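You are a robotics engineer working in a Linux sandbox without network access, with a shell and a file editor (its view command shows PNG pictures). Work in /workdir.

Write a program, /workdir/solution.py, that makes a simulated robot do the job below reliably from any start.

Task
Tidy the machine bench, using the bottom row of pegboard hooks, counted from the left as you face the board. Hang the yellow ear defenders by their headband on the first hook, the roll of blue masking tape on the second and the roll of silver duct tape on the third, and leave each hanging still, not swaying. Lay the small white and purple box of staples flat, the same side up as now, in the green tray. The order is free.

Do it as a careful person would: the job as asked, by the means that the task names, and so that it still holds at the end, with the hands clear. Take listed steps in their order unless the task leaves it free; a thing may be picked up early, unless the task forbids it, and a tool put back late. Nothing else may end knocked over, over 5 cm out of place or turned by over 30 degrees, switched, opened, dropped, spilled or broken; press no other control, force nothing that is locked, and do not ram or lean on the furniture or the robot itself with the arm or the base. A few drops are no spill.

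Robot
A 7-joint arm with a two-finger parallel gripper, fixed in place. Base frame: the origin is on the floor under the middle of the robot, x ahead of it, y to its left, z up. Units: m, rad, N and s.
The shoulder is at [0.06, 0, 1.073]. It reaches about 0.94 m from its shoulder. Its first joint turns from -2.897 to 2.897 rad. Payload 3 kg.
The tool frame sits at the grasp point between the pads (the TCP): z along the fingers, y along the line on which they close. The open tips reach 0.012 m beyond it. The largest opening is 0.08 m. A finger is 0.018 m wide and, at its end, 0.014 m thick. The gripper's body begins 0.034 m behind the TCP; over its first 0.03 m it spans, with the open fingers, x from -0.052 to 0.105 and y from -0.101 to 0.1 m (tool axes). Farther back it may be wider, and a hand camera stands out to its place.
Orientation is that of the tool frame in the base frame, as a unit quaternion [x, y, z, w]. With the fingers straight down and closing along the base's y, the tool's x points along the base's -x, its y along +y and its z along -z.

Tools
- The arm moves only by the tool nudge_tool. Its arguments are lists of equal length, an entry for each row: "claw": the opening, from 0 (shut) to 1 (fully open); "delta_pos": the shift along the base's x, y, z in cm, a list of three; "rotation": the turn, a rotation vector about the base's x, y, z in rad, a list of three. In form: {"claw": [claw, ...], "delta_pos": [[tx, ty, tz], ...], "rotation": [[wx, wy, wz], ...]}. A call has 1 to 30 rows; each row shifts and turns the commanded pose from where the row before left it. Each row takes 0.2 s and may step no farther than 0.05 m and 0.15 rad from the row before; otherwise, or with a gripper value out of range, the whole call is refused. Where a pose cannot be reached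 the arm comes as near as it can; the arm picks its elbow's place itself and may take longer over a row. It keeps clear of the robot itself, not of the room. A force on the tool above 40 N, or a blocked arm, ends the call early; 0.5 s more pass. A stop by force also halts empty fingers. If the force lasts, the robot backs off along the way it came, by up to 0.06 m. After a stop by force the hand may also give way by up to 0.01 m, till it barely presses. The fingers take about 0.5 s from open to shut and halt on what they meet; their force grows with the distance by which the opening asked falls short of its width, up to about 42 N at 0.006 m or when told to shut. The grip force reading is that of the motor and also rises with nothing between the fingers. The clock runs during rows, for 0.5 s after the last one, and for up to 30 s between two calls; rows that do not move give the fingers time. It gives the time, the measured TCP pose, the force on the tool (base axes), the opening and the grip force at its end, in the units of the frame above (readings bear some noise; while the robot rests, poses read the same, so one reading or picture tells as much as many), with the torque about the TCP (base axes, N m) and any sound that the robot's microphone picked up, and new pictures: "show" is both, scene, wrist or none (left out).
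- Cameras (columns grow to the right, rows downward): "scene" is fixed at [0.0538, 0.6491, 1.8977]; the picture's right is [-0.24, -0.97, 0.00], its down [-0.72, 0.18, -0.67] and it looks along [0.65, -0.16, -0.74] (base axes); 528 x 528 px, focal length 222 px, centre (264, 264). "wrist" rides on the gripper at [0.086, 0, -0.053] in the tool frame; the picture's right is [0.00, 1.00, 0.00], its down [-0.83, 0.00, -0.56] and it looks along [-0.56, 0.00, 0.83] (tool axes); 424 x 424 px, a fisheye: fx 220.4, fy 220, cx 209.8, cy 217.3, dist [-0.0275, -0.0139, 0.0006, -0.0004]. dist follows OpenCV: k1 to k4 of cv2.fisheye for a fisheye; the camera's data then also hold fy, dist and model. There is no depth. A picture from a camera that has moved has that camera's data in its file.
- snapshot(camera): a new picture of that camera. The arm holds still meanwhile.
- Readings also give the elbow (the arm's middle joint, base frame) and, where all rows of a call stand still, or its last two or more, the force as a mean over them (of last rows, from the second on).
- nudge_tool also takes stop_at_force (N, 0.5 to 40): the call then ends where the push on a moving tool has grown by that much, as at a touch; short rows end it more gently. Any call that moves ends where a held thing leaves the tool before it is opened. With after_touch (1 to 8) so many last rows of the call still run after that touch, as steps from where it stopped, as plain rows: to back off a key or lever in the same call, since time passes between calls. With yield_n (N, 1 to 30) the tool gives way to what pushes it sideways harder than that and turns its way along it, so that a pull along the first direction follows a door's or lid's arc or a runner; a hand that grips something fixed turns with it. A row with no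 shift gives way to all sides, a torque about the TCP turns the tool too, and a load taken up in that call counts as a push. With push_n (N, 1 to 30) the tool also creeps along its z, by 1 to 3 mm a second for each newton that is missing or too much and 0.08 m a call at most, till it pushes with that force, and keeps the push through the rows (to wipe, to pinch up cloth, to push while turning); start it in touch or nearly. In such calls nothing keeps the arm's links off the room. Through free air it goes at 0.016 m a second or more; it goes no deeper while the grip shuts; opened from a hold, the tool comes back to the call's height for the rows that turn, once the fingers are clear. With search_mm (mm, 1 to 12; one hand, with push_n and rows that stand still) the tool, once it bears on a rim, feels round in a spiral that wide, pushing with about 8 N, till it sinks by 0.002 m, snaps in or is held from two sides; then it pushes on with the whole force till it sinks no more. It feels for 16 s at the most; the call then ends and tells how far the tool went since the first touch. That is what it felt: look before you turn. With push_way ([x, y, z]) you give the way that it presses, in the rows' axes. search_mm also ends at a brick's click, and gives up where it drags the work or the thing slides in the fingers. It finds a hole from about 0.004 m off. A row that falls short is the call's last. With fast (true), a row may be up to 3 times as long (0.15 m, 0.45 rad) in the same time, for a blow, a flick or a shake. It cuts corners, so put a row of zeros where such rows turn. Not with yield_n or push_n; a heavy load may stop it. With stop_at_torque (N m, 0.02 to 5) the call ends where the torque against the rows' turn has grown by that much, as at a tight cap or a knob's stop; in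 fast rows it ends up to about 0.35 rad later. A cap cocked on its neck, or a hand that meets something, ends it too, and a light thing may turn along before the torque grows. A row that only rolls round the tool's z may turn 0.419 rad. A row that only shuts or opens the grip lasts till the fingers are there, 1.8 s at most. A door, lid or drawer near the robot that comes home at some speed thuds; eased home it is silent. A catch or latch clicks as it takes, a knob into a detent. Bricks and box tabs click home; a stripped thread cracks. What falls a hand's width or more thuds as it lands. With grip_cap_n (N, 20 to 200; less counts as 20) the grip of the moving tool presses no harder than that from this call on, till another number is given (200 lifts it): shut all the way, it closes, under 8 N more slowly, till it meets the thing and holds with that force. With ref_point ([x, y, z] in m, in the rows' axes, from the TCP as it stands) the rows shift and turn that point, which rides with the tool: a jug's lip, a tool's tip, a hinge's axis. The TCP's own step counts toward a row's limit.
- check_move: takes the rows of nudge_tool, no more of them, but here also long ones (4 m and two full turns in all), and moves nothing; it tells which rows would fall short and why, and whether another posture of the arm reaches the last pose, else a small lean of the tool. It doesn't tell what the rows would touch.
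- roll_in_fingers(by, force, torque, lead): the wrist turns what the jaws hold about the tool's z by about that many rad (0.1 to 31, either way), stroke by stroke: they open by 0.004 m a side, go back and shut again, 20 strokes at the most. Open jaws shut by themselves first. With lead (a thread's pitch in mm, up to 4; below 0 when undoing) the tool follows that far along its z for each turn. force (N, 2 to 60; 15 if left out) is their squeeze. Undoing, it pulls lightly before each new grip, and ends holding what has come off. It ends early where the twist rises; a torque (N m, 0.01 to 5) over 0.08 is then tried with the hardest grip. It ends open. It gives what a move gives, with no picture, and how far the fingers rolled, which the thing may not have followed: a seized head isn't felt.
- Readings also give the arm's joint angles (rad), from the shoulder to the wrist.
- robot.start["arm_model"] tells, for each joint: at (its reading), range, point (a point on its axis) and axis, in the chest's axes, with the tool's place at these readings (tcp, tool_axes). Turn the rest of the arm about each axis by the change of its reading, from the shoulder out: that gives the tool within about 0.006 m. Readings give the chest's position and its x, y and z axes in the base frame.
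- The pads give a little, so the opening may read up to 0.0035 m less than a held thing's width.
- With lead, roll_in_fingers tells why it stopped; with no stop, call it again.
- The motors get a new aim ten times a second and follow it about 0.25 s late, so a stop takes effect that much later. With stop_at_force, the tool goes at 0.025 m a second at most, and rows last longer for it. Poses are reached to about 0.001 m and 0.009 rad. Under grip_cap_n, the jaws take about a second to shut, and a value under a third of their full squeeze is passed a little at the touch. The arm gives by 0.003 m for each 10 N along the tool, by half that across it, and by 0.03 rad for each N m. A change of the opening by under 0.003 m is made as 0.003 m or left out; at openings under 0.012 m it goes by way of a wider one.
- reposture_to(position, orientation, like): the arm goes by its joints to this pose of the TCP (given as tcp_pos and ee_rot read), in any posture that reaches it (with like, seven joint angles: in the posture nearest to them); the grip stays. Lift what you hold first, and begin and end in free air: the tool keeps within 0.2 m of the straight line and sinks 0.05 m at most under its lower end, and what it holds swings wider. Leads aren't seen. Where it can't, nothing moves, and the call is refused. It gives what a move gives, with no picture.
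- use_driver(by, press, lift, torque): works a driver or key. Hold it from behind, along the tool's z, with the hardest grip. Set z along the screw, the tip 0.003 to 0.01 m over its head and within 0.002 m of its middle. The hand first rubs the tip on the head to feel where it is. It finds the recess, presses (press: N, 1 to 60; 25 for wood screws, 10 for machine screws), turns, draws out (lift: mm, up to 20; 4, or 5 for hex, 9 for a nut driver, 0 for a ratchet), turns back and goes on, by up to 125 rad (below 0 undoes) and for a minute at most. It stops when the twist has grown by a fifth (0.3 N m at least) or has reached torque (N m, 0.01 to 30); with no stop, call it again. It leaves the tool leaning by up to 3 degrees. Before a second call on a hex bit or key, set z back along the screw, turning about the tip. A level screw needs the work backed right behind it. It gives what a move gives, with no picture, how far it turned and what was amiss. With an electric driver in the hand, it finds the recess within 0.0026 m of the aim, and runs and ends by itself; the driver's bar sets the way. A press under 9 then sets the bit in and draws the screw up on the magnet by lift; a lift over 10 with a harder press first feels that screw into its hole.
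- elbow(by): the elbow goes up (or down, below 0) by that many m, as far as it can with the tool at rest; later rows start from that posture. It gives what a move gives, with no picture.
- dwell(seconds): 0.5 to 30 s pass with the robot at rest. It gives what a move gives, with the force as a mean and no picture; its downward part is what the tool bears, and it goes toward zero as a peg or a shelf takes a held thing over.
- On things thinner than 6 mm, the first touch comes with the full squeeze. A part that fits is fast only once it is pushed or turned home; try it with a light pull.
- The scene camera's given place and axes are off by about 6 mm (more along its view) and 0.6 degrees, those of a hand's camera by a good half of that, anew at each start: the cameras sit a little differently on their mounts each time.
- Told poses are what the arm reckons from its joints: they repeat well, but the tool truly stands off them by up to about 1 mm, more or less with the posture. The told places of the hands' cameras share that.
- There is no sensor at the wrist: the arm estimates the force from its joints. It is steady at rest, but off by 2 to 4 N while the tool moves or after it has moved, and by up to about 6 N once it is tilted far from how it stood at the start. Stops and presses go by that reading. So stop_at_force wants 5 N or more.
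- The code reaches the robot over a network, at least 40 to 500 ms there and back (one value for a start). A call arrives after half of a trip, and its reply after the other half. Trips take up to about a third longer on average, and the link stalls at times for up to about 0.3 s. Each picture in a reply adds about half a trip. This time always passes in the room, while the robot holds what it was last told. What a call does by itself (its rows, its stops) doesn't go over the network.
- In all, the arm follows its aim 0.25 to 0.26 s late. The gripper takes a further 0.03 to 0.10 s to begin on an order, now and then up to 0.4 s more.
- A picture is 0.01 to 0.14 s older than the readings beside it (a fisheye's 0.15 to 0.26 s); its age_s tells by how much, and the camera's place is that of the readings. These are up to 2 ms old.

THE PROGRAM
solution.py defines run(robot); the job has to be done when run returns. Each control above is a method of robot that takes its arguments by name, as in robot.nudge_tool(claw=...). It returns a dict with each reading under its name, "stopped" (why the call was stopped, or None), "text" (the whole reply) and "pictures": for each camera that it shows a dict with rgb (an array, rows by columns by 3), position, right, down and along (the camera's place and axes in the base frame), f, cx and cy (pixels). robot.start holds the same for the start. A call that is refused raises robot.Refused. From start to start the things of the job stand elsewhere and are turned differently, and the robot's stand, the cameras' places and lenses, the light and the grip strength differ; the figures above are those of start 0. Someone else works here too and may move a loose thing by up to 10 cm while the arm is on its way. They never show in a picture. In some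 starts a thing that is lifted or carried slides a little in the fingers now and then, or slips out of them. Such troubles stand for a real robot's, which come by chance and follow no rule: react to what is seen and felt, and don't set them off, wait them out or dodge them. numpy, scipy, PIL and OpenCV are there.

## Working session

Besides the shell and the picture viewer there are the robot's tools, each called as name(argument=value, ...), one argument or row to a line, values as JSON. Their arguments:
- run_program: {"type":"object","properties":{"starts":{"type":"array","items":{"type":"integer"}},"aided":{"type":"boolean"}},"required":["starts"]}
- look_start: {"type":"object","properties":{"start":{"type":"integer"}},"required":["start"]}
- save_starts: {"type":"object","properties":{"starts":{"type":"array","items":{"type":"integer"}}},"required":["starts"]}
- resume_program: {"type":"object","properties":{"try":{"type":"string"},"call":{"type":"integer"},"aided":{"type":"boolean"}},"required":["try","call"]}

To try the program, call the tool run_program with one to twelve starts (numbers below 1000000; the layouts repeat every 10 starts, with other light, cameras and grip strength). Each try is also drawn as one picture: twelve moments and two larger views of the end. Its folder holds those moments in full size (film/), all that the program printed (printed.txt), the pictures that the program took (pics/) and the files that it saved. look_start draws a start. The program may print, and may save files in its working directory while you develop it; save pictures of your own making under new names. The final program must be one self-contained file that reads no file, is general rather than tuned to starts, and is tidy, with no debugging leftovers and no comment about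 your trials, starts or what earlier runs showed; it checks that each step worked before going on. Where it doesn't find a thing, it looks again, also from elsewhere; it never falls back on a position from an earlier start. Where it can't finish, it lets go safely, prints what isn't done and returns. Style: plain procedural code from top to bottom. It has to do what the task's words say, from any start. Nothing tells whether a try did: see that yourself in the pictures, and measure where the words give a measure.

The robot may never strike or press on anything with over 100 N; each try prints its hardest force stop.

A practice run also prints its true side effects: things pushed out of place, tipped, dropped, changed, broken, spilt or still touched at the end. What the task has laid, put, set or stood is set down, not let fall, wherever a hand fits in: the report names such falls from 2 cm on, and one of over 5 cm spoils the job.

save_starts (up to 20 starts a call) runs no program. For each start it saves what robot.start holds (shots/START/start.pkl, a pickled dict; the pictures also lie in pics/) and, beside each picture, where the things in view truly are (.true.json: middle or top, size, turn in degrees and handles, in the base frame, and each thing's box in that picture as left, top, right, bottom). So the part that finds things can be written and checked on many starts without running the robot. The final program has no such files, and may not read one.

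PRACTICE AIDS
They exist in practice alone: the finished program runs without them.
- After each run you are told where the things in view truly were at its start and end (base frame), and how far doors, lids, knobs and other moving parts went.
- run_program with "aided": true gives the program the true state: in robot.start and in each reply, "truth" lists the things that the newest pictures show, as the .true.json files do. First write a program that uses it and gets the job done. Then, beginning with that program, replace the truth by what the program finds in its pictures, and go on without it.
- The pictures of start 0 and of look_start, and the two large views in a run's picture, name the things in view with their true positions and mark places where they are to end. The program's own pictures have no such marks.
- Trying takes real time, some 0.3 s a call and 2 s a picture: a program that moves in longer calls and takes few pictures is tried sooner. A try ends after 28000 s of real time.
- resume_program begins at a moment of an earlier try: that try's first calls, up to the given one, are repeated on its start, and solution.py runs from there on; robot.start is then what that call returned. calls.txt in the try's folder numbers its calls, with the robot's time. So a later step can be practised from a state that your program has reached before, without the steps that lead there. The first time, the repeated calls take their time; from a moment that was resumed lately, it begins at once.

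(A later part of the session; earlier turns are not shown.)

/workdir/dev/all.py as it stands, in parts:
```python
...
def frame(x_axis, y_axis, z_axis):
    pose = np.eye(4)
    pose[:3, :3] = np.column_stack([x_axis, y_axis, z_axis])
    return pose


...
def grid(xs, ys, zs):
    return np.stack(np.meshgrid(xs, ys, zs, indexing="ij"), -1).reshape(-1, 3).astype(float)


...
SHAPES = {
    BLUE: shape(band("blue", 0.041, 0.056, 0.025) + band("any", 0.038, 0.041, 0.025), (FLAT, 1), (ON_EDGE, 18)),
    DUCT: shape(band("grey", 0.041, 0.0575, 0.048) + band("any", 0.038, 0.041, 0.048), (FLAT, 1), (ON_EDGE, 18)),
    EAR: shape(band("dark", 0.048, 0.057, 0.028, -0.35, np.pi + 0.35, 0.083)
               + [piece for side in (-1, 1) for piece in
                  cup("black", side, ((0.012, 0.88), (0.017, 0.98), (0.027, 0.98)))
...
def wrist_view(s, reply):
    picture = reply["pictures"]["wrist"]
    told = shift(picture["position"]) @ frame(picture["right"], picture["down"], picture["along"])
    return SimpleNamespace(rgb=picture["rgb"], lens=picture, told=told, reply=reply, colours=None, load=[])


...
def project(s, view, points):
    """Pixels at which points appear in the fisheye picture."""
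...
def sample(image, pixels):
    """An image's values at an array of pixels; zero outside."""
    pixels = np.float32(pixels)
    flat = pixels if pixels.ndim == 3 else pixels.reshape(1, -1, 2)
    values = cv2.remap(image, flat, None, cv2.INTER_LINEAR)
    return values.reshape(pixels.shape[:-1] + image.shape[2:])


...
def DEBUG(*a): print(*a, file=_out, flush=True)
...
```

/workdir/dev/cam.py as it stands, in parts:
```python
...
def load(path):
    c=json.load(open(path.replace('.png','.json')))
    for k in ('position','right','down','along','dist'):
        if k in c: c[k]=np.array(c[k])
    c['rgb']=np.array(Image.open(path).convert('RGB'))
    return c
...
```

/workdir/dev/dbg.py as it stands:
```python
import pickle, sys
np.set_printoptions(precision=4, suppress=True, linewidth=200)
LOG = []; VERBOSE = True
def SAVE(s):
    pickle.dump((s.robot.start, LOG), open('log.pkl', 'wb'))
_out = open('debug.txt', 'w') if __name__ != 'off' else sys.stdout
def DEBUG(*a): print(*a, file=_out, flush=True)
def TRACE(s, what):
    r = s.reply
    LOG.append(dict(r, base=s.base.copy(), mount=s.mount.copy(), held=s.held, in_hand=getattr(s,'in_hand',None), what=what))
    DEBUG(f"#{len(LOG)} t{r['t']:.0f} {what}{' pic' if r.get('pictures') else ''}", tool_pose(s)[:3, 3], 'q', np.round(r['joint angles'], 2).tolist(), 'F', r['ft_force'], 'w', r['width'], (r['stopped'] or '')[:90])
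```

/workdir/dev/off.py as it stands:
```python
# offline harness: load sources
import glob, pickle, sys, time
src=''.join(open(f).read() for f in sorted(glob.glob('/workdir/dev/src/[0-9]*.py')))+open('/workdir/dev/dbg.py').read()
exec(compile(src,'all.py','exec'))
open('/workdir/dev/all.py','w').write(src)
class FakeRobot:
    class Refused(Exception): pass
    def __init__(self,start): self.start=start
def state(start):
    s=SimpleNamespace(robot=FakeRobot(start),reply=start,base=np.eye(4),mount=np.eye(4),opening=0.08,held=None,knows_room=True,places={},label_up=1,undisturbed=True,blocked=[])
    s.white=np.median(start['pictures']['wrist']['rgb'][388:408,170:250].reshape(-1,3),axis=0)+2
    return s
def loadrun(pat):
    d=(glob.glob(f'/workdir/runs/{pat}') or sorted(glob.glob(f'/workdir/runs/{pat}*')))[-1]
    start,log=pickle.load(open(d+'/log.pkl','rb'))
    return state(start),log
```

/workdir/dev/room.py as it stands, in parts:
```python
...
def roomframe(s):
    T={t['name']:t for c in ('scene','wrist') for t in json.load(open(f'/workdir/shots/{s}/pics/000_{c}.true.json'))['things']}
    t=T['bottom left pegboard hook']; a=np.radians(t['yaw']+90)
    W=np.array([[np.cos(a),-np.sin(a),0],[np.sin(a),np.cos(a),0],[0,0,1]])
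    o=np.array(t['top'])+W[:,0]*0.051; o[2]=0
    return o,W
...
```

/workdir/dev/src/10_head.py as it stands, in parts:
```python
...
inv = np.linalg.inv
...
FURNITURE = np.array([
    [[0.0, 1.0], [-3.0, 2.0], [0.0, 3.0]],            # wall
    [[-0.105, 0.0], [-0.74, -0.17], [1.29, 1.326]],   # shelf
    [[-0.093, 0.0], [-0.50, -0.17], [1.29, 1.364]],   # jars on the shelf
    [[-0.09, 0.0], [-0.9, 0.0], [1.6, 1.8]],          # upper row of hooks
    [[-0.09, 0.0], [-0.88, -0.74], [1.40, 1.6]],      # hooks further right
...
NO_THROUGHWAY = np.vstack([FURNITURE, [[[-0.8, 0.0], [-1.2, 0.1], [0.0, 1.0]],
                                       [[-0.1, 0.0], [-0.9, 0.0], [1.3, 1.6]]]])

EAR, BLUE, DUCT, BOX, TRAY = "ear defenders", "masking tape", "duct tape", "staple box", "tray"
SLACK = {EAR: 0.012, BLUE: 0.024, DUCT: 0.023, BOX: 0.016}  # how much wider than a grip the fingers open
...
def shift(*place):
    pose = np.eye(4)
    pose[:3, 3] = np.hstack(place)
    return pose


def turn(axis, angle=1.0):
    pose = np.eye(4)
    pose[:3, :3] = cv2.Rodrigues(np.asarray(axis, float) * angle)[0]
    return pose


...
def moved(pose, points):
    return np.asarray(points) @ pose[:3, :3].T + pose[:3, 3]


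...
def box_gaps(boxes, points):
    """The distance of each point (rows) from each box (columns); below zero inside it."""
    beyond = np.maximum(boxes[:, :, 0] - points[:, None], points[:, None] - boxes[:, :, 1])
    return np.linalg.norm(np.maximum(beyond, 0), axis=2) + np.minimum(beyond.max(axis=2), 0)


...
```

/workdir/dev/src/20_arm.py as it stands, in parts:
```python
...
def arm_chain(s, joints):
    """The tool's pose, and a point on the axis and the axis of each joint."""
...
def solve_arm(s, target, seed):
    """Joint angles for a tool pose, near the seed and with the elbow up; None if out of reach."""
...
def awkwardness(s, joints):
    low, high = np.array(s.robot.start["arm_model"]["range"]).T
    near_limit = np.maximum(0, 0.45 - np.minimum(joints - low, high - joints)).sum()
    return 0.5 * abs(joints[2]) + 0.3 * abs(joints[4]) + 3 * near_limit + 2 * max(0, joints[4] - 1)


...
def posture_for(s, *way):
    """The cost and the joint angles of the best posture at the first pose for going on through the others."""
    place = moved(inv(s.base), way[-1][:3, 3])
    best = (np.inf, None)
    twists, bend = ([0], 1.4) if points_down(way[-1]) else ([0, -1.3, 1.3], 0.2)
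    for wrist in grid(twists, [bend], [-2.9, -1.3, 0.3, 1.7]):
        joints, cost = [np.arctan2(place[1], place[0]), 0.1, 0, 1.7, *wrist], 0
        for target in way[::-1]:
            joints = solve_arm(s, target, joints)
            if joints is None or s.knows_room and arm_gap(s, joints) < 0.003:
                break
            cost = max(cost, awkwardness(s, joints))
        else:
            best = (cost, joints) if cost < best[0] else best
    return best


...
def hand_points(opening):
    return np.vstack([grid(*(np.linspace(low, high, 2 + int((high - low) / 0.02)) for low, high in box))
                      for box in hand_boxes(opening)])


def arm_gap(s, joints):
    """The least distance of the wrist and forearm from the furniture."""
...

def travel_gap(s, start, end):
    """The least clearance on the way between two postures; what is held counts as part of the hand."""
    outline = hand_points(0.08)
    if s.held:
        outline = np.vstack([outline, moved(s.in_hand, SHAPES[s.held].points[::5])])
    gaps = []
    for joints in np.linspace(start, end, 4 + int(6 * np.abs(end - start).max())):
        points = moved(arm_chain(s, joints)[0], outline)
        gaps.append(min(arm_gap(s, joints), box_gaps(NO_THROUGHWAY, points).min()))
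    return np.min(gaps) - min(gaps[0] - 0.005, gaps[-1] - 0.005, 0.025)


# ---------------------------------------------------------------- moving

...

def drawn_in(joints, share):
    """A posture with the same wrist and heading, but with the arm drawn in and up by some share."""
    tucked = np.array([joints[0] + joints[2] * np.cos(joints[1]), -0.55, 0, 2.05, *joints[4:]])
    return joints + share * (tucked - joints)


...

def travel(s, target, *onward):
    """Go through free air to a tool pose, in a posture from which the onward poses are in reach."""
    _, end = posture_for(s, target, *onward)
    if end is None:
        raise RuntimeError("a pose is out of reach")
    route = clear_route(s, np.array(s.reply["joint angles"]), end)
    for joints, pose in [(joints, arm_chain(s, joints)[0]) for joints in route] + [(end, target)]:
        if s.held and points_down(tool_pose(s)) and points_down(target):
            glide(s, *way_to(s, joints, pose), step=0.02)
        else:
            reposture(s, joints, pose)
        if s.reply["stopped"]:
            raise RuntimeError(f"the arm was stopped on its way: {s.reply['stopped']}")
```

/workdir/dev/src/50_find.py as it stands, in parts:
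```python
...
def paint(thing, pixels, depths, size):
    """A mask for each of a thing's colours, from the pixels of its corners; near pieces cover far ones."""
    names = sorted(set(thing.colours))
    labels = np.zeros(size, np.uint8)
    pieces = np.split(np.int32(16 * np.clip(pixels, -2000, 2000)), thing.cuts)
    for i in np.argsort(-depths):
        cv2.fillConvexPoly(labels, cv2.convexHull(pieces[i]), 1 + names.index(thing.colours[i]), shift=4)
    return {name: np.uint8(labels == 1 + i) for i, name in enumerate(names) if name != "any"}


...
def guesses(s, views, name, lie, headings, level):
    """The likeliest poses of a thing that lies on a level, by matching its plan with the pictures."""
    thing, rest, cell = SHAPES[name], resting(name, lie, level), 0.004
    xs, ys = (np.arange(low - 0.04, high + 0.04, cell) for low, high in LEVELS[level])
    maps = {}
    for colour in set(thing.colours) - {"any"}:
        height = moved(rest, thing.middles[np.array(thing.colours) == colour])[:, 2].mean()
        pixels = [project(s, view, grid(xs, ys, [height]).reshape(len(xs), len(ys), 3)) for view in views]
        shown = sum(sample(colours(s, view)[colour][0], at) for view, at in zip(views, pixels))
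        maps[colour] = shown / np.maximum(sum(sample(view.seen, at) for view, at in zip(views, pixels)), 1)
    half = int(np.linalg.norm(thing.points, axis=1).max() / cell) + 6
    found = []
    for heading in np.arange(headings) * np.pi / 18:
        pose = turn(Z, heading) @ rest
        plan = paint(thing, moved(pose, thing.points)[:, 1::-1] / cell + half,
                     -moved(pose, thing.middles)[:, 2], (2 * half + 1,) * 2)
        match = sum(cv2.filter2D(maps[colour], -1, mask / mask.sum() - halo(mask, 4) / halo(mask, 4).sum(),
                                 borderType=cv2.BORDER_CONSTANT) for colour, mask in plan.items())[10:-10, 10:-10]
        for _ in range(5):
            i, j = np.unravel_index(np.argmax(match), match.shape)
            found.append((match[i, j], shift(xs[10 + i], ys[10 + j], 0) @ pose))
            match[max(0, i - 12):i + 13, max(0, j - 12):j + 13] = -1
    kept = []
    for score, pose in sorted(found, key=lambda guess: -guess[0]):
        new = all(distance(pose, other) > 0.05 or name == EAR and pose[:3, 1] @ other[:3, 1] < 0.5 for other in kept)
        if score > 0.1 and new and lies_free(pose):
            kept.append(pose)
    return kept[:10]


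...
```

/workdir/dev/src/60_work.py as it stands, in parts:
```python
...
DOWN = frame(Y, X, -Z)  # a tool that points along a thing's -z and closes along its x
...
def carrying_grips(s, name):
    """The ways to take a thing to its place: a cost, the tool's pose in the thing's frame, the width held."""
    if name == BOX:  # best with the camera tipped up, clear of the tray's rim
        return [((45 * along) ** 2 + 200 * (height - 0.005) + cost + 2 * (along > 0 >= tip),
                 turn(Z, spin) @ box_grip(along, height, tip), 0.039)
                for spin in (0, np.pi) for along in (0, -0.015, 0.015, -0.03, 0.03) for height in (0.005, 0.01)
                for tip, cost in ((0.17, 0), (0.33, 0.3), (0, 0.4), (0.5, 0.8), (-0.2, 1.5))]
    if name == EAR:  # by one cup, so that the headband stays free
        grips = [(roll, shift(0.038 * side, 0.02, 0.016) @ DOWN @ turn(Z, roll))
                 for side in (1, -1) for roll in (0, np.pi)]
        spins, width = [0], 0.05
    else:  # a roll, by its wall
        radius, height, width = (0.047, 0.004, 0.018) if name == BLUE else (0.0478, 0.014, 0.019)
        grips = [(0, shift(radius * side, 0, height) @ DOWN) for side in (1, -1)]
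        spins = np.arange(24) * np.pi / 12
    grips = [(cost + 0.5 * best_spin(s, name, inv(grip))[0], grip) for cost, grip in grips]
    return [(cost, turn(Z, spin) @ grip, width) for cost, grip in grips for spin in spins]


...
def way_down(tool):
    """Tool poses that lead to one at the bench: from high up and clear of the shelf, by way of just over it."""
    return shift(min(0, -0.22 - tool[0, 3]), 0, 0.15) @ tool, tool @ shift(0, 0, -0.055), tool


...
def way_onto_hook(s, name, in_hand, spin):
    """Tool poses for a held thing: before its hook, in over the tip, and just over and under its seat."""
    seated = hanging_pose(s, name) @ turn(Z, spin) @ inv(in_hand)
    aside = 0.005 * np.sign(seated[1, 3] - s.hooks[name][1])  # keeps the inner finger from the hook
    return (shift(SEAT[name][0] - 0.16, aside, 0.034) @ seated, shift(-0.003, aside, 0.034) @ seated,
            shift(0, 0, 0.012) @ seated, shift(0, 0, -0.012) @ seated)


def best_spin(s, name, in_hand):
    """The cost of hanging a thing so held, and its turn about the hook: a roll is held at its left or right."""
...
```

```bash
cd /workdir/dev; cp -r src src_v2; python - <<'EOF'
import re
p='src/20_arm.py'; t=open(p).read()
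a=t.index('def travel_gap'); b=t.index('# ---------------------------------------------------------------- moving')
t=t[:a]+'''def route_gap(s, stops):
    """What is left of the margin on the way through some postures; at its ends it may be as tight as they are."""
    outline = hand_points(0.08)
    if s.held:
        outline = np.vstack([outline, moved(s.in_hand, SHAPES[s.held].points[::5])])
    postures = np.vstack([np.linspace(one, other, 4 + int(6 * np.abs(other - one).max()))
                          for one, other in zip(stops, stops[1:])])
    hands = np.array([moved(arm_chain(s, joints)[0], outline) for joints in postures])
    gaps = np.array([min(arm_gap(s, joints), box_gaps(NO_THROUGHWAY, hand).min())
                     for joints, hand in zip(postures, hands)])
    margins = [gaps[end] - 0.005 + 0.1 * np.linalg.norm(hands - hands[end], axis=2).max(axis=1) for end in (0, -1)]
    return np.min(gaps - np.minimum(np.minimum(*margins), 0.045))


'''+t[b:]
a=t.index('def drawn_in'); b=t.index('def travel(')
t=t[:a]+'''def drawn_in(s, joints, share):
    """A posture with the hand turned alike, but some share nearer to the open space over the bench."""
    tool = arm_chain(s, joints)[0]
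    way = np.clip(tool[:3, 3], *OPEN_SPACE) - tool[:3, 3]
    nearer = solve_arm(s, shift(share * way) @ tool, joints)
    return joints if nearer is None else nearer


def clear_route(s, start, end):
    """The postures to pass between two others: the least detour that is clear, or else the clearest."""
    best = (route_gap(s, [start, end]), [])
    for share in (0.3, 0.6, 1):
        for stops in ([(start + end) / 2], [start], [end], [start, end], [start, (start + end) / 2, end]):
            if best[0] < 0:
                route = [drawn_in(s, joints, share) for joints in stops]
                best = max(best, (route_gap(s, [start, *route, end]), route), key=lambda option: option[0])
    DEBUG("  route", len(best[1]), "gap", round(best[0], 3))
    if best[0] < -0.02:
        raise RuntimeError("there is no clear way for the arm")
    return best[1]


'''+t[b:]
t=t.replace('''    return 0.5 * abs(joints[2]) + 0.3 * abs(joints[4]) + 3 * near_limit + 2 * max(0, joints[4] - 1)''',
'''    straight_wrist = max(0, 0.3 - abs(joints[5]))
    return 0.5 * abs(joints[2]) + 0.3 * abs(joints[4]) + 3 * near_limit + 4 * straight_wrist + 2 * max(0, joints[4] - 1)''')
open(p,'w').write(t)

p='src/10_head.py'; t=open(p).read()
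t=t.replace('''[[-0.1, 0.0], [-0.9, 0.0], [1.3, 1.6]]]])
''','''[[-0.1, 0.0], [-0.9, 0.0], [1.3, 1.6]]]])
OPEN_SPACE = (-0.46, -0.50, 1.16), (-0.40, -0.35, 1.45)  # where the hand can turn freely: two opposite corners
''')
open(p,'w').write(t)

p='src/60_work.py'; t=open(p).read()
t=t.replace('''        grips = [(roll, shift(0.038 * side, 0.02, 0.016) @ DOWN @ turn(Z, roll))
                 for side in (1, -1) for roll in (0, np.pi)]
''','''        grips = [(roll + 4 * abs(tip), shift(0.038 * side, 0.02, 0.016) @ DOWN @ turn(Z, roll) @ turn(Y, tip))
                 for side in (1, -1) for roll in (0, np.pi) for tip in (0, 0.4)]
''')
t=t.replace('''        grips = [(0, shift(radius * side, 0, height) @ DOWN) for side in (1, -1)]
''','''        grips = [(cost, shift(radius * side, 0, height) @ DOWN @ turn(Y, tip))
                 for side in (1, -1) for cost, tip in ((0, 0.4), (0.3, 0), (2, 0.7))]
''')
open(p,'w').write(t)
p='src/50_find.py'; t=open(p).read()
t=t.replace('''    return {name: np.uint8(labels == 1 + i) for i, name in enumerate(names) if name != "any"}''','''    return {name: np.uint8(labels == 1 + i) for i, name in enumerate(names) if name != "any"}''')
t=t.replace('''borderType=cv2.BORDER_CONSTANT) for colour, mask in plan.items())[10:-10, 10:-10]''','''borderType=cv2.BORDER_CONSTANT)
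                    for colour, mask in plan.items() if mask.any())[10:-10, 10:-10]''')
open(p,'w').write(t)
EOF
cat > t21.py <<'EOF'
from tr import *
import off; off.DEBUG=lambda *a:None
for run in ['014_start6','014_start1','014_start4']:
    s,log=loadrun(run); s.base=log[-1]['base']; s.mount=log[-1]['mount']; s.reply=log[-1]
    s.hooks={EAR:np.array([0,-0.075,1.503]),BLUE:np.array([0,-0.329,1.503]),DUCT:np.array([0,-0.5576,1.503])}
    print(run)
    for name in (EAR,BLUE,DUCT):
      for tip in ((0,0.4) if name==EAR else (0,0.3,0.4,0.7)):
        for side,roll in ((1,0),(-1,0),(1,np.pi),(-1,np.pi))[:4 if name==EAR else 2]:
            ih=inv(turn(Z,0.5)@shift(0.047*side,0,0.004 if name==BLUE else 0.014)@DOWN@turn(Y,tip)) if name!=EAR else inv(shift(0.038 * side, 0.02, 0.016) @ DOWN@turn(Z,roll)@turn(Y,tip))
            t0=time.time(); cost,spin=best_spin(s,name,ih); way=way_onto_hook(s,name,ih,spin)
            print('  ->',name[:4],tip,side,round(roll),'cost',round(cost,2),way[-1][:3,3].round(3),'x',way[-1][:3,0].round(1),np.round(posture_for(s,*way)[1] if cost<9 else 0,2),round(time.time()-t0,1),[box_gaps(FURNITURE, moved(w, hand_points(0.04))).min().round(3) for w in way[1::2]])
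EOF
python t21.py | sed 's/np.float64//g'
```

```text
014_start6
  -> ear  0 1 0 cost 1.29 [-0.069 -0.113  1.381] x [0. 0. 1.] [ 1.32  0.12 -0.07  1.51 -1.67  0.47 -1.45] 1.1 [(0.033), (0.01)]
  -> ear  0 -1 0 cost 0.53 [-0.069 -0.037  1.381] x [0. 0. 1.] [ 1.49  0.28 -0.12  1.31 -1.57  0.59 -1.54] 1.1 [(0.055), (0.034)]
  -> ear  0 1 3 cost 1.5 [-0.069 -0.113  1.381] x [ 0. -0. -1.] [ 1.32  0.12 -0.07  1.51 -1.67  0.47  1.7 ] 1.3 [(0.025), (0.01)]
  -> ear  0 -1 3 cost 0.53 [-0.069 -0.037  1.381] x [ 0. -0. -1.] [ 1.49  0.28 -0.12  1.31 -1.57  0.59  1.6 ] 1.4 [(0.055), (0.034)]
  -> ear  0.4 1 0 cost inf [-0.069 -0.113  1.381] x [-0.4  0.   0.9] 0 0.0 [(0.019), (-0.002)]
  -> ear  0.4 -1 0 cost 0.75 [-0.069 -0.037  1.381] x [-0.4  0.   0.9] [ 1.51  0.28 -0.11  1.4  -2.26  0.79 -0.94] 1.0 [(0.042), (0.032)]
  -> ear  0.4 1 3 cost 0.28 [-0.069 -0.113  1.381] x [-0.4 -0.  -0.9] [ 1.35  0.15 -0.07  1.42 -0.83  0.63  0.94] 1.0 [(0.051), (0.016)]
  -> ear  0.4 -1 3 cost inf [-0.069 -0.037  1.381] x [-0.4 -0.  -0.9] 0 0.2 [(0.057), (0.037)]
  -> mask 0 1 0 cost 1.32 [-0.035 -0.376  1.453] x [0. 0. 1.] [ 0.76 -0.01 -0.03  1.61 -1.15 -0.06 -1.99] 2.6 [(-0.004), (0.023)]
  -> mask 0 -1 0 cost 1.17 [-0.035 -0.282  1.453] x [ 0. -0.  1.] [ 0.99  0.02 -0.05  1.52 -1.38  0.16 -1.77] 2.7 [(-0.004), (0.023)]
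  -> mask 0.3 1 0 cost 0.43 [-0.035 -0.284  1.467] x [-0.3  0.3 -0.9] [ 0.97  0.01  0.04  1.5  -0.37  0.37  0.69] 3.1 [(0.01), (0.015)]
  -> mask 0.3 -1 0 cost 0.63 [-0.035 -0.376  1.453] x [-0.3  0.  -1. ] [ 0.86 -0.05 -0.    1.62 -0.23  0.32  0.24] 0.8 [(0.024), (0.011)]
  -> mask 0.4 1 0 cost inf [-0.035 -0.376  1.453] x [-0.4  0.   0.9] 0 1.3 [(0.023), (0.008)]
  -> mask 0.4 -1 0 cost 0.05 [-0.035 -0.376  1.453] x [-0.4 -0.  -0.9] [ 0.87 -0.04 -0.    1.54 -0.17  0.47  0.19] 0.5 [(0.021), (0.02)]
  -> mask 0.7 1 0 cost inf [-0.035 -0.37   1.476] x [-0.6  0.4  0.7] 0 0.3 [(0.023), (-0.005)]
  -> mask 0.7 -1 0 cost inf [-0.035 -0.288  1.43 ] x [-0.6  0.4  0.7] 0 0.3 [(-0.005), (-0.032)]
  -> duct 0 1 0 cost 1.92 [-0.06  -0.603  1.467] x [0.  0.3 1. ] [ 0.56 -0.    0.04  1.52  1.32  0.2   1.53] 3.7 [(0.013), (0.026)]
  -> duct 0 -1 0 cost 1.68 [-0.06  -0.605  1.453] x [ 0.  0. -1.] [ 0.56 -0.01  0.04  1.55  1.41  0.19 -1.4 ] 3.7 [(0.03), (0.022)]
  -> duct 0.3 1 0 cost 0.09 [-0.06  -0.511  1.453] x [-0.3  0.  -1. ] [ 0.69 -0.08  0.    1.65  0.3   0.32 -0.31] 1.0 [(0.037), (0.036)]
  -> duct 0.3 -1 0 cost 0.21 [-0.06  -0.605  1.453] x [-0.3  0.  -1. ] [ 0.48 -0.01  0.04  1.53  0.63  0.44 -0.66] 1.1 [(0.029), (0.034)]
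  -> duct 0.4 1 0 cost 0.07 [-0.06  -0.511  1.453] x [-0.4  0.  -0.9] [ 0.68 -0.07 -0.01  1.57  0.22  0.48 -0.24] 1.5 [(0.031), (0.045)]
  -> duct 0.4 -1 0 cost 0.16 [-0.06  -0.605  1.453] x [-0.4  0.  -0.9] [ 0.47  0.01  0.03  1.46  0.49  0.57 -0.54] 0.9 [(0.029), (0.034)]
  -> duct 0.7 1 0 cost 3.54 [-0.06  -0.603  1.467] x [-0.6  0.2  0.7] [-0.41  1.33  1.96  1.62 -0.67 -0.39  2.  ] 1.7 [(0.016), (0.021)]
  -> duct 0.7 -1 0 cost inf [-0.06  -0.516  1.43 ] x [-0.6  0.4  0.7] 0 0.6 [(0.005), (-0.017)]
014_start1
  -> ear  0 1 0 cost 1.65 [-0.069 -0.113  1.381] x [0. 0. 1.] [ 0.34  0.11 -0.07  1.51 -1.73  0.28 -1.4 ] 1.6 [(0.033), (0.01)]
  -> ear  0 -1 0 cost 0.54 [-0.069 -0.037  1.381] x [0. 0. 1.] [ 0.52  0.21 -0.1   1.39 -1.63  0.42 -1.49] 1.7 [(0.055), (0.034)]
  -> ear  0 1 3 cost 1.75 [-0.069 -0.113  1.381] x [ 0. -0. -1.] [ 0.34  0.11 -0.07  1.51 -1.73  0.28  1.75] 1.8 [(0.025), (0.01)]
  -> ear  0 -1 3 cost 0.62 [-0.069 -0.037  1.381] x [ 0. -0. -1.] [ 0.52  0.21 -0.1   1.39 -1.63  0.42  1.65] 2.0 [(0.055), (0.034)]
  -> ear  0.4 1 0 cost inf [-0.069 -0.113  1.381] x [-0.4  0.   0.9] 0 0.0 [(0.019), (-0.002)]
  -> ear  0.4 -1 0 cost 0.78 [-0.069 -0.037  1.381] x [-0.4  0.   0.9] [ 0.55  0.21 -0.08  1.47 -2.41  0.69 -0.79] 1.2 [(0.042), (0.032)]
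  -> ear  0.4 1 3 cost 0.24 [-0.069 -0.113  1.381] x [-0.4 -0.  -0.9] [ 0.39  0.11 -0.06  1.49 -0.68  0.49  0.76] 1.3 [(0.051), (0.016)]
  -> ear  0.4 -1 3 cost inf [-0.069 -0.037  1.381] x [-0.4 -0.  -0.9] 0 0.5 [(0.057), (0.037)]
  -> mask 0 1 0 cost 2.28 [-0.035 -0.376  1.453] x [0. 0. 1.] [-0.67  0.1   0.71  1.61  0.37 -0.13 -3.57] 2.7 [(-0.004), (0.023)]
  -> mask 0 -1 0 cost 1.43 [-0.035 -0.282  1.453] x [ 0. -0.  1.] [ 0.07  0.09 -0.1   1.5  -1.05 -0.03 -2.08] 3.7 [(-0.004), (0.023)]
  -> mask 0.3 1 0 cost 3.27 [-0.035 -0.374  1.467] x [-0.3  0.3  0.9] [-1.11  0.54  1.52  1.59  0.25 -0.47  2.  ] 3.0 [(0.017), (0.021)]
  -> mask 0.3 -1 0 cost 1.87 [-0.035 -0.374  1.439] x [-0.3  0.3 -0.9] [-0.01  0.04 -0.03  1.53  0.42  0.31 -0.13] 2.8 [(0.024), (0.005)]
  -> mask 0.4 1 0 cost inf [-0.035 -0.376  1.453] x [-0.4  0.   0.9] 0 2.1 [(0.023), (0.008)]
  -> mask 0.4 -1 0 cost inf [-0.035 -0.288  1.43 ] x [-0.4  0.4  0.8] 0 1.2 [(0.013), (-0.024)]
  -> mask 0.7 1 0 cost inf [-0.035 -0.37   1.476] x [-0.6  0.4  0.7] 0 0.2 [(0.023), (-0.005)]
  -> mask 0.7 -1 0 cost inf [-0.035 -0.288  1.43 ] x [-0.6  0.4  0.7] 0 0.2 [(-0.005), (-0.032)]
  -> duct 0 1 0 cost 2.83 [-0.06  -0.511  1.453] x [ 0.  0. -1.] [-0.23  0.09  0.08  1.44  1.31  0.16 -1.32] 4.7 [(0.032), (0.007)]
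  -> duct 0 -1 0 cost 2.16 [-0.06  -0.513  1.439] x [0.  0.3 1. ] [-0.22  0.09  0.07  1.46  1.41  0.16  1.42] 4.5 [(0.014), (0.019)]
  -> duct 0.3 1 0 cost 0.45 [-0.06  -0.513  1.439] x [-0.3 -0.3 -0.9] [-0.27  0.07  0.05  1.49  0.4   0.32 -0.74] 2.7 [(0.043), (0.031)]
  -> duct 0.3 -1 0 cost 1.69 [-0.06  -0.513  1.467] x [-0.3 -0.3  0.9] [-0.56  0.25  0.26  1.5  -0.5  -0.5  -2.38] 4.1 [(0.038), (0.037)]
  -> duct 0.4 1 0 cost inf [-0.06  -0.603  1.439] x [-0.4 -0.3  0.9] 0 2.8 [(0.036), (0.03)]
  -> duct 0.4 -1 0 cost 4.47 [-0.06  -0.511  1.453] x [-0.4 -0.   0.9] [-0.27  0.08  0.04  1.43  2.58  0.41  0.61] 3.6 [(0.048), (0.018)]
  -> duct 0.7 1 0 cost inf [-0.06  -0.603  1.439] x [-0.6 -0.2  0.7] 0 1.4 [(0.04), (0.005)]
  -> duct 0.7 -1 0 cost inf [-0.06  -0.516  1.43 ] x [-0.6  0.4  0.7] 0 0.7 [(0.005), (-0.017)]
014_start4
  -> ear  0 1 0 cost 1.28 [-0.069 -0.113  1.381] x [0. 0. 1.] [ 0.66  0.17 -0.09  1.45 -1.63  0.57 -1.48] 1.2 [(0.033), (0.01)]
  -> ear  0 -1 0 cost inf [-0.069 -0.037  1.381] x [0. 0. 1.] 0 0.6 [(0.055), (0.034)]
  -> ear  0 1 3 cost 1.38 [-0.069 -0.113  1.381] x [ 0. -0. -1.] [ 0.66  0.17 -0.09  1.45 -1.63  0.58  1.66] 1.4 [(0.025), (0.01)]
  -> ear  0 -1 3 cost inf [-0.069 -0.037  1.381] x [ 0. -0. -1.] 0 0.7 [(0.055), (0.034)]
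  -> ear  0.4 1 0 cost inf [-0.069 -0.113  1.381] x [-0.4  0.   0.9] 0 0.0 [(0.019), (-0.002)]
  -> ear  0.4 -1 0 cost inf [-0.069 -0.037  1.381] x [-0.4  0.   0.9] 0 0.6 [(0.042), (0.032)]
  -> ear  0.4 1 3 cost 0.27 [-0.069 -0.113  1.381] x [-0.4 -0.  -0.9] [ 0.62  0.21 -0.02  1.31 -0.89  0.74  1.  ] 1.7 [(0.051), (0.016)]
  -> ear  0.4 -1 3 cost inf [-0.069 -0.037  1.381] x [-0.4 -0.  -0.9] 0 0.4 [(0.057), (0.037)]
  -> mask 0 1 0 cost 1.46 [-0.035 -0.376  1.453] x [0. 0. 1.] [ 0.08 -0.06 -0.02  1.61 -1.36  0.06 -1.78] 3.2 [(-0.004), (0.023)]
  -> mask 0 -1 0 cost 0.82 [-0.035 -0.282  1.453] x [ 0. -0.  1.] [ 0.32  0.01 -0.04  1.52 -1.43  0.28 -1.72] 3.1 [(-0.004), (0.023)]
  -> mask 0.3 1 0 cost 0.48 [-0.035 -0.284  1.467] x [-0.3  0.3 -0.9] [ 0.29  0.01  0.04  1.48 -0.55  0.43  0.89] 4.1 [(0.01), (0.015)]
  -> mask 0.3 -1 0 cost 0.5 [-0.035 -0.374  1.467] x [-0.3 -0.3 -0.9] [ 0.21 -0.06 -0.02  1.56 -0.64  0.45  0.35] 2.3 [(0.01), (0.015)]
  -> mask 0.4 1 0 cost 2.92 [-0.035 -0.376  1.453] x [-0.4  0.   0.9] [ 0.18 -0.08 -0.01  1.61 -2.73  0.4  -0.45] 3.0 [(0.023), (0.008)]
  -> mask 0.4 -1 0 cost 0.11 [-0.035 -0.376  1.453] x [-0.4 -0.  -0.9] [ 0.19 -0.07 -0.01  1.56 -0.35  0.51  0.38] 1.0 [(0.021), (0.02)]
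  -> mask 0.7 1 0 cost inf [-0.035 -0.37   1.476] x [-0.6  0.4  0.7] 0 0.4 [(0.023), (-0.005)]
  -> mask 0.7 -1 0 cost inf [-0.035 -0.288  1.43 ] x [-0.6  0.4  0.7] 0 0.5 [(-0.005), (-0.032)]
  -> duct 0 1 0 cost 2.06 [-0.06  -0.603  1.439] x [ 0.  -0.3  1. ] [-1.95  0.3   1.85  1.82 -0.54 -0.16 -2.6 ] 7.6 [(0.014), (0.034)]
  -> duct 0 -1 0 cost 1.07 [-0.06  -0.511  1.453] x [ 0. -0.  1.] [ 0.23 -0.12 -0.21  1.86  0.13 -0.17 -3.29] 6.9 [(0.013), (0.038)]
  -> duct 0.3 1 0 cost 0.2 [-0.06  -0.511  1.453] x [-0.3  0.  -1. ] [-0.03 -0.15  0.02  1.73  0.06  0.29 -0.07] 1.2 [(0.037), (0.036)]
  -> duct 0.3 -1 0 cost 0.15 [-0.06  -0.605  1.453] x [-0.3  0.  -1. ] [-0.19 -0.11  0.01  1.66  0.48  0.36 -0.51] 1.0 [(0.029), (0.034)]
  -> duct 0.4 1 0 cost 0.02 [-0.06  -0.511  1.453] x [-0.4  0.  -0.9] [-0.03 -0.13  0.01  1.66  0.05  0.45 -0.05] 1.0 [(0.031), (0.045)]
  -> duct 0.4 -1 0 cost 0.11 [-0.06  -0.605  1.453] x [-0.4  0.  -0.9] [-0.19 -0.09 -0.    1.59  0.37  0.51 -0.4 ] 0.9 [(0.029), (0.034)]
  -> duct 0.7 1 0 cost 0.38 [-0.06  -0.513  1.439] x [-0.6 -0.2 -0.7] [ 0.02 -0.05  0.    1.42 -0.27  0.89 -0.05] 0.8 [(0.017), (0.045)]
  -> duct 0.7 -1 0 cost 3.59 [-0.06  -0.513  1.467] x [-0.6 -0.2  0.7] [-1.35 -0.4   1.14  1.75 -2.78  0.66  0.39] 1.1 [(0.043), (0.01)]
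```

```bash
cd /workdir; python - <<'EOF'
import json,glob
for f in sorted(glob.glob('shots/0/pics/*.true.json')):
    d=json.load(open(f)); 
    for t in (d if isinstance(d,list) else d.get('things',d)): print(f[-22:], t)
EOF
ls runs/015_start18 runs/015_start18/pics | head -80; cat dev/room.py | head -40
```

```text
cs/000_scene.true.json {'name': 'ear defenders', 'centre': [0.629, 0.322, 0.921], 'size': [0.126, 0.191, 0.082], 'yaw': 141.0, 'tilt': 0, 'foot_top_z': [0.88, 0.962], 'handles': [[0.573, 0.252, 0.897]], 'box': [278, 283, 316, 313]}
cs/000_scene.true.json {'name': 'bottom left pegboard hook', 'top': [0.36, 0.81, 1.503], 'size': [0.006, 0.038], 'yaw': -45.0}
cs/000_scene.true.json {'name': 'masking tape', 'centre': [0.383, 0.39, 0.892], 'size': [0.112, 0.112, 0.025], 'yaw': 108.0, 'tilt': 0, 'foot_top_z': [0.88, 0.905], 'box': [289, 336, 314, 362]}
cs/000_scene.true.json {'name': 'bottom second pegboard hook', 'top': [0.551, 0.642, 1.502], 'size': [0.006, 0.025], 'yaw': -45.0}
cs/000_scene.true.json {'name': 'duct tape', 'centre': [0.351, 0.17, 0.904], 'size': [0.115, 0.115, 0.048], 'yaw': 33.0, 'tilt': 0, 'foot_top_z': [0.88, 0.928], 'box': [335, 329, 364, 358]}
cs/000_scene.true.json {'name': 'bottom third pegboard hook', 'top': [0.701, 0.468, 1.503], 'size': [0.006, 0.038], 'yaw': -45.0}
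cs/000_scene.true.json {'name': 'staple box', 'centre': [0.499, 0.197, 0.892], 'size': [0.1, 0.04, 0.025], 'yaw': 133.0, 'tilt': 0, 'foot_top_z': [0.88, 0.905], 'box': [322, 307, 337, 328]}
cs/000_scene.true.json {'name': 'offcuts tray inside', 'top': [0.573, -0.021, 0.928], 'size': [0.276, 0.176], 'yaw': 135.0}
cs/000_scene.true.json {'name': 'borer quill', 'centre': [0.746, 0.011, 1.114], 'moves': 'slides', 'axis': [0.0, 0.0, -1.0], 'now': -0.0, 'shut_open': [0.0, 0.05], 'box': [345, 244, 355, 258]}
cs/000_scene.true.json {'name': 'borer spindle', 'centre': [0.746, 0.011, 1.018], 'moves': 'turns', 'axis': [0.0, 0.0, 1.0], 'pivot': [0.746, 0.011, 1.0], 'now': 0.0, 'shut_open': [0.0, 360.0], 'box': [342, 256, 351, 266]}
cs/000_scene.true.json {'name': 'offcuts tray', 'centre': [0.573, -0.021, 0.96], 'size': [0.3, 0.2, 0.07], 'yaw': 135.0, 'tilt': 0, 'foot_top_z': [0.925, 0.995], 'box': [336, 260, 394, 325]}
cs/000_scene.true.json {'name': 'masking tape', 'centre': [0.899, 0.307, 1.465], 'size': [0.112, 0.112, 0.025], 'yaw': 124.0, 'tilt': 93, 'foot_top_z': [1.396, 1.534], 'box': [286, 157, 304, 187]}
cs/000_scene.true.json {'name': 'putty jar', 'centre': [0.624, 0.535, 1.335], 'size': [0.064, 0.064, 0.055], 'yaw': -44.0, 'tilt': 0, 'foot_top_z': [1.308, 1.363], 'box': [248, 236, 266, 259]}
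cs/000_wrist.true.json {'name': 'ear defenders', 'centre': [0.629, 0.322, 0.921], 'size': [0.126, 0.191, 0.082], 'yaw': 141.0, 'tilt': 0, 'foot_top_z': [0.88, 0.962], 'handles': [[0.573, 0.252, 0.897]], 'box': [266, 126, 343, 206]}
cs/000_wrist.true.json {'name': 'bottom left pegboard hook', 'top': [0.36, 0.81, 1.503], 'size': [0.006, 0.038], 'yaw': -45.0}
cs/000_wrist.true.json {'name': 'masking tape', 'centre': [0.383, 0.39, 0.892], 'size': [0.112, 0.112, 0.025], 'yaw': 108.0, 'tilt': 0, 'foot_top_z': [0.88, 0.905], 'box': [301, 37, 367, 101]}
cs/000_wrist.true.json {'name': 'bottom second pegboard hook', 'top': [0.551, 0.642, 1.502], 'size': [0.006, 0.025], 'yaw': -45.0}
cs/000_wrist.true.json {'name': 'duct tape', 'centre': [0.351, 0.17, 0.904], 'size': [0.115, 0.115, 0.048], 'yaw': 33.0, 'tilt': 0, 'foot_top_z': [0.88, 0.928], 'box': [212, 10, 281, 68]}
cs/000_wrist.true.json {'name': 'bottom third pegboard hook', 'top': [0.701, 0.468, 1.503], 'size': [0.006, 0.038], 'yaw': -45.0}
cs/000_wrist.true.json {'name': 'staple box', 'centre': [0.499, 0.197, 0.892], 'size': [0.1, 0.04, 0.025], 'yaw': 133.0, 'tilt': 0, 'foot_top_z': [0.88, 0.905], 'box': [227, 79, 281, 127]}
cs/000_wrist.true.json {'name': 'offcuts tray inside', 'top': [0.573, -0.021, 0.928], 'size': [0.276, 0.176], 'yaw': 135.0}
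cs/000_wrist.true.json {'name': 'borer quill', 'centre': [0.746, 0.011, 1.114], 'moves': 'slides', 'axis': [0.0, 0.0, -1.0], 'now': -0.0, 'shut_open': [0.0, 0.05], 'box': [138, 235, 172, 283]}
cs/000_wrist.true.json {'name': 'borer spindle', 'centre': [0.746, 0.011, 1.018], 'moves': 'turns', 'axis': [0.0, 0.0, 1.0], 'pivot': [0.746, 0.011, 1.0], 'now': 0.0, 'shut_open': [0.0, 360.0], 'box': [154, 217, 174, 240]}
cs/000_wrist.true.json {'name': 'offcuts tray', 'centre': [0.573, -0.021, 0.96], 'size': [0.3, 0.2, 0.07], 'yaw': 135.0, 'tilt': 0, 'foot_top_z': [0.925, 0.995], 'box': [65, 49, 239, 228]}
cs/000_wrist.true.json {'name': 'masking tape', 'centre': [0.899, 0.307, 1.465], 'size': [0.112, 0.112, 0.025], 'yaw': 124.0, 'tilt': 93, 'foot_top_z': [1.396, 1.534]}
cs/000_wrist.true.json {'name': 'putty jar', 'centre': [0.624, 0.535, 1.335], 'size': [0.064, 0.064, 0.055], 'yaw': -44.0, 'tilt': 0, 'foot_top_z': [1.308, 1.363]}
runs/015_start18:
calls.txt
debug.txt
film
film.png
log.pkl
pics
printed.txt
solution.py

runs/015_start18/pics:
000_scene.json
000_scene.png
000_wrist.json
000_wrist.png
006_wrist.json
006_wrist.png
008_wrist.json
008_wrist.png
011_wrist.json
011_wrist.png
014_wrist.json
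014_wrist.png
017_wrist.json
017_wrist.png
020_wrist.json
020_wrist.png
023_wrist.json
023_wrist.png
025_wrist.json
025_wrist.png
028_wrist.json
028_wrist.png
030_wrist.json
030_wrist.png
035_wrist.json
035_wrist.png
038_wrist.json
038_wrist.png
046_wrist.json
046_wrist.png
049_wrist.json
049_wrist.png
051_wrist.json
051_wrist.png
054_wrist.json
054_wrist.png
058_wrist.json
058_wrist.png
061_wrist.json
061_wrist.png
073_wrist.json
073_wrist.png
082_wrist.json
082_wrist.png
083_wrist.json
083_wrist.png
084_wrist.json
084_wrist.png
088_wrist.json
088_wrist.png
090_wrist.json
090_wrist.png
098_wrist.json
098_wrist.png
106_wrist.json
106_wrist.png
107_wrist.json
107_wrist.png
108_wrist.json
108_wrist.png
112_wrist.json
112_wrist.png
114_wrist.json
114_wrist.png
122_wrist.json
122_wrist.png
130_wrist.json
130_wrist.png
131_wrist.json
from cam import *
def roomframe(s):
    T={t['name']:t for c in ('scene','wrist') for t in json.load(open(f'/workdir/shots/{s}/pics/000_{c}.true.json'))['things']}
    t=T['bottom left pegboard hook']; a=np.radians(t['yaw']+90)
    W=np.array([[np.cos(a),-np.sin(a),0],[np.sin(a),np.cos(a),0],[0,0,1]])
    o=np.array(t['top'])+W[:,0]*0.051; o[2]=0
    return o,W
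def toroom(c,s):
    o,W=roomframe(s); c=dict(c); c['position']=W.T@(c['position']-o)
    for k in ('right','down','along'): c[k]=W.T@c[k]
    return c
```

```bash
cd /workdir/dev; cat > t31.py <<'EOF'
from tr import *
import off; off.DEBUG=lambda *a:None
s,log=loadrun('015_start19'); s.base=log[-1]['base']; s.mount=log[-1]['mount']
L=[(i,l) for i,l in enumerate(log) if l.get('pictures')]
tiles=[]
for i,l in L:
    if i+1 not in (10,12,14,34,55,75): continue
    v=wrist_view(s,l); row=[]
    for y in (-0.075,-0.329,-0.5576):
        xs=np.arange(0.01,-0.13,-0.0005); zs=np.arange(1.56,1.46,-0.0005)
        pts=grid(xs,[y],zs).reshape(len(xs),len(zs),3).transpose(1,0,2)
        im=sample(v.rgb,project(s,v,pts)).copy()
        for x in np.arange(0,-0.13,-0.02): cv2.line(im,(int((0.01-x)/0.0005),190),(int((0.01-x)/0.0005),200),(0,255,0))
        for z in (1.503,1.523): cv2.line(im,(270,int((1.56-z)/0.0005)),(280,int((1.56-z)/0.0005)),(0,255,0))
        row.append(im)
    tiles.append(np.hstack(row))
cv2.imwrite('z.png',np.vstack(tiles)[...,::-1])
EOF
python t31.py
```

```text
(no output)
```

View /workdir/dev/z.png

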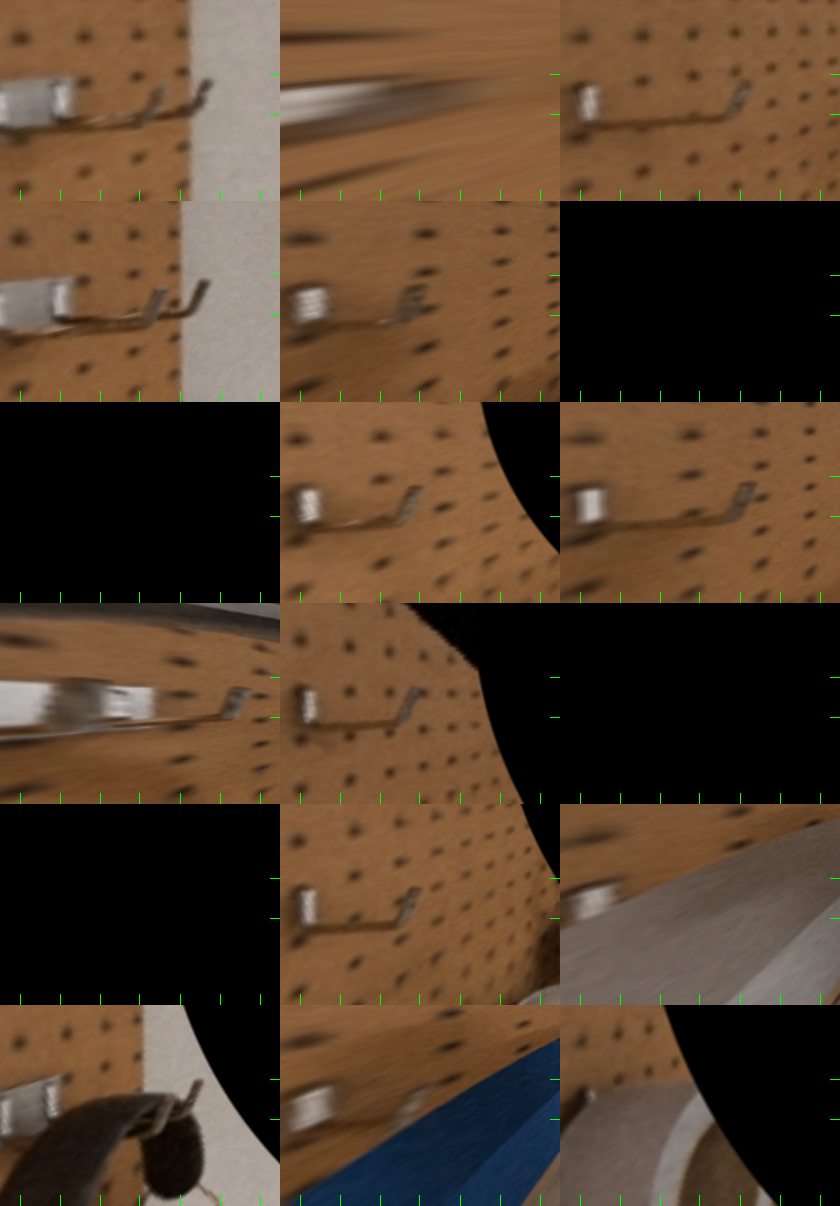

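```bash
cd /workdir/dev; cp src_v2/60_work.py src/60_work.py; python - <<'EOF'
p='src/20_arm.py'; t=open(p).read()
t=t.replace('''    straight_wrist = max(0, 0.3 - abs(joints[5]))
''','').replace(' + 4 * straight_wrist','')
open(p,'w').write(t)
EOF
cat > t30.py <<'EOF'
from tr import *
import off; off.DEBUG=lambda *a:None
s,log=loadrun('014_start6'); s.base=log[-1]['base']; s.mount=log[-1]['mount']; s.reply=log[-1]
sh=arm_chain(s,s.reply['joint angles'])[1][0]; print(sh)
# reach of a tool at height z, tipped by `tip` about its y with camera heading h relative to robot direction
for z in (0.897,0.933):
  for tip in (0,0.33,0.5,0.75):
    out=[]
    for h in (0,0.5,1.0,1.57,2.1,-1.0,-1.57):
        near=None
        for d in np.arange(0.34,0.1,-0.02):
            tool=shift(sh[0]+d,sh[1],z)@turn(Z,h)@frame(-X,Y,-Z)@turn(Y,tip)
            c,q=posture_for(s,*way_down(tool))
            if q is None: break
            near=(round(d,2),round(c,1),round(q[2],1))
        out.append(near)
    print(z,tip,tool[:3,2].round(2),str(out).replace('np.float64',''))
EOF
python t30.py; python - <<'EOF'
import sys; sys.path.insert(0,'/workdir/dev')
import json,glob,numpy as np,os
os.chdir('/workdir/dev')
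from room import roomframe
for st in range(10):
    o,W=roomframe(st)
    T={t['name']:t for c in ('wrist','scene') for t in json.load(open(f'/workdir/shots/{st}/pics/000_{c}.true.json'))['things'] if 'centre' in t and t['centre'][2]<1}
    print(st,{n[:4]:(np.round(W.T@(np.array(T[n]['centre'])-o),2)[:2].tolist(), round(float(np.hypot(T[n]['centre'][0]-0.06,T[n]['centre'][1])),2)) for n in ('ear defenders','masking tape','duct tape','staple box') if n in T})
EOF
```

```text
[-0.8342 -0.4357  1.0732]
0.897 0 [ 0.  0. -1.] [((0.28), (3.1), (-0.1)), ((0.28), (3.1), (-0.1)), ((0.28), (3.1), (-0.1)), ((0.28), (3.1), (-0.1)), ((0.28), (3.1), (-0.1)), ((0.28), (3.9), (-0.1)), ((0.28), (3.9), (0.1))]
0.897 0.33 [-0.    0.32 -0.95] [((0.22), (2.0), (0.1)), ((0.22), (2.1), (0.0)), ((0.24), (2.1), (-0.0)), ((0.28), (2.0), (-0.0)), ((0.32), (1.9), (-0.0)), ((0.24), (2.5), (0.0)), ((0.28), (2.5), (0.0))]
0.897 0.5 [-0.    0.48 -0.88] [((0.18), (2.1), (-0.1)), ((0.18), (2.5), (-0.0)), ((0.2), (3.2), (-0.0)), ((0.26), (2.2), (0.0)), ((0.32), (2.0), (-0.0)), ((0.2), (3.7), (0.0)), ((0.26), (3.0), (-0.0))]
0.897 0.75 [-0.    0.68 -0.73] [((0.12), (2.9), (0.1)), ((0.12), (3.2), (0.1)), ((0.16), (2.1), (-0.0)), ((0.24), (2.1), (0.1)), ((0.34), (1.5), (0.1)), ((0.16), (2.2), (0.0)), ((0.24), (2.6), (-0.1))]
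0.933 0 [ 0.  0. -1.] [((0.28), (2.1), (-0.1)), ((0.28), (2.1), (-0.1)), ((0.28), (2.1), (-0.1)), ((0.28), (2.1), (-0.1)), ((0.28), (2.1), (-0.1)), ((0.28), (2.4), (0.1)), ((0.28), (2.4), (0.1))]
0.933 0.33 [-0.    0.32 -0.95] [((0.2), (2.8), (-0.1)), ((0.2), (3.2), (-0.0)), ((0.22), (3.2), (-0.0)), ((0.26), (3.2), (-0.0)), ((0.32), (1.8), (-0.0)), ((0.22), (3.5), (0.0)), ((0.26), (4.0), (0.0))]
0.933 0.5 [-0.    0.48 -0.88] [((0.16), (3.1), (0.1)), ((0.18), (1.9), (-0.0)), ((0.2), (2.1), (-0.0)), ((0.26), (2.0), (0.1)), ((0.32), (2.0), (0.0)), ((0.2), (2.1), (0.0)), ((0.26), (2.4), (-0.1))]
0.933 0.75 [-0.    0.68 -0.73] [((0.12), (2.4), (-0.1)), ((0.12), (2.6), (-0.0)), ((0.14), (2.9), (-0.0)), ((0.22), (3.0), (-0.0)), ((0.34), (1.5), (0.1)), ((0.14), (2.9), (0.0)), ((0.22), (3.4), (0.0))]
0 {'ear ': ([-0.21, -0.54], 0.65), 'mask': ([-0.33, -0.31], 0.51), 'duct': ([-0.51, -0.45], 0.34), 'stap': ([-0.39, -0.53], 0.48)}
1 {'ear ': ([-0.21, -0.51], 0.71), 'mask': ([-0.47, -0.3], 0.4), 'duct': ([-0.53, -0.46], 0.39), 'stap': ([-0.31, -0.24], 0.56)}
2 {'ear ': ([-0.28, -0.5], 0.56), 'mask': ([-0.45, -0.27], 0.42), 'duct': ([-0.58, -0.5], 0.27), 'stap': ([-0.41, -0.44], 0.42)}
3 {'ear ': ([-0.27, -0.54], 0.59), 'mask': ([-0.51, -0.27], 0.34), 'duct': ([-0.51, -0.45], 0.33), 'stap': ([-0.3, -0.25], 0.54)}
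4 {'ear ': ([-0.22, -0.51], 0.61), 'mask': ([-0.55, -0.27], 0.31), 'duct': ([-0.46, -0.48], 0.36), 'stap': ([-0.08, -0.34], 0.74)}
5 {'ear ': ([-0.14, -0.45], 0.7), 'mask': ([-0.53, -0.26], 0.32), 'duct': ([-0.48, -0.44], 0.37), 'stap': ([-0.3, -0.27], 0.55)}
6 {'ear ': ([-0.15, -0.43], 0.69), 'mask': ([-0.58, -0.27], 0.27), 'duct': ([-0.5, -0.44], 0.35), 'stap': ([-0.38, -0.45], 0.47)}
7 {'ear ': ([-0.25, -0.51], 0.6), 'mask': ([-0.56, -0.25], 0.29), 'duct': ([-0.59, -0.44], 0.26), 'stap': ([-0.3, -0.09], 0.6)}
8 {'ear ': ([-0.21, -0.53], 0.64), 'mask': ([-0.46, -0.25], 0.39), 'duct': ([-0.46, -0.42], 0.38), 'stap': ([-0.25, -0.1], 0.64)}
9 {'ear ': ([-0.2, -0.5], 0.63), 'mask': ([-0.55, -0.29], 0.3), 'duct': ([-0.56, -0.48], 0.26), 'stap': ([-0.3, -0.14], 0.59)}
```

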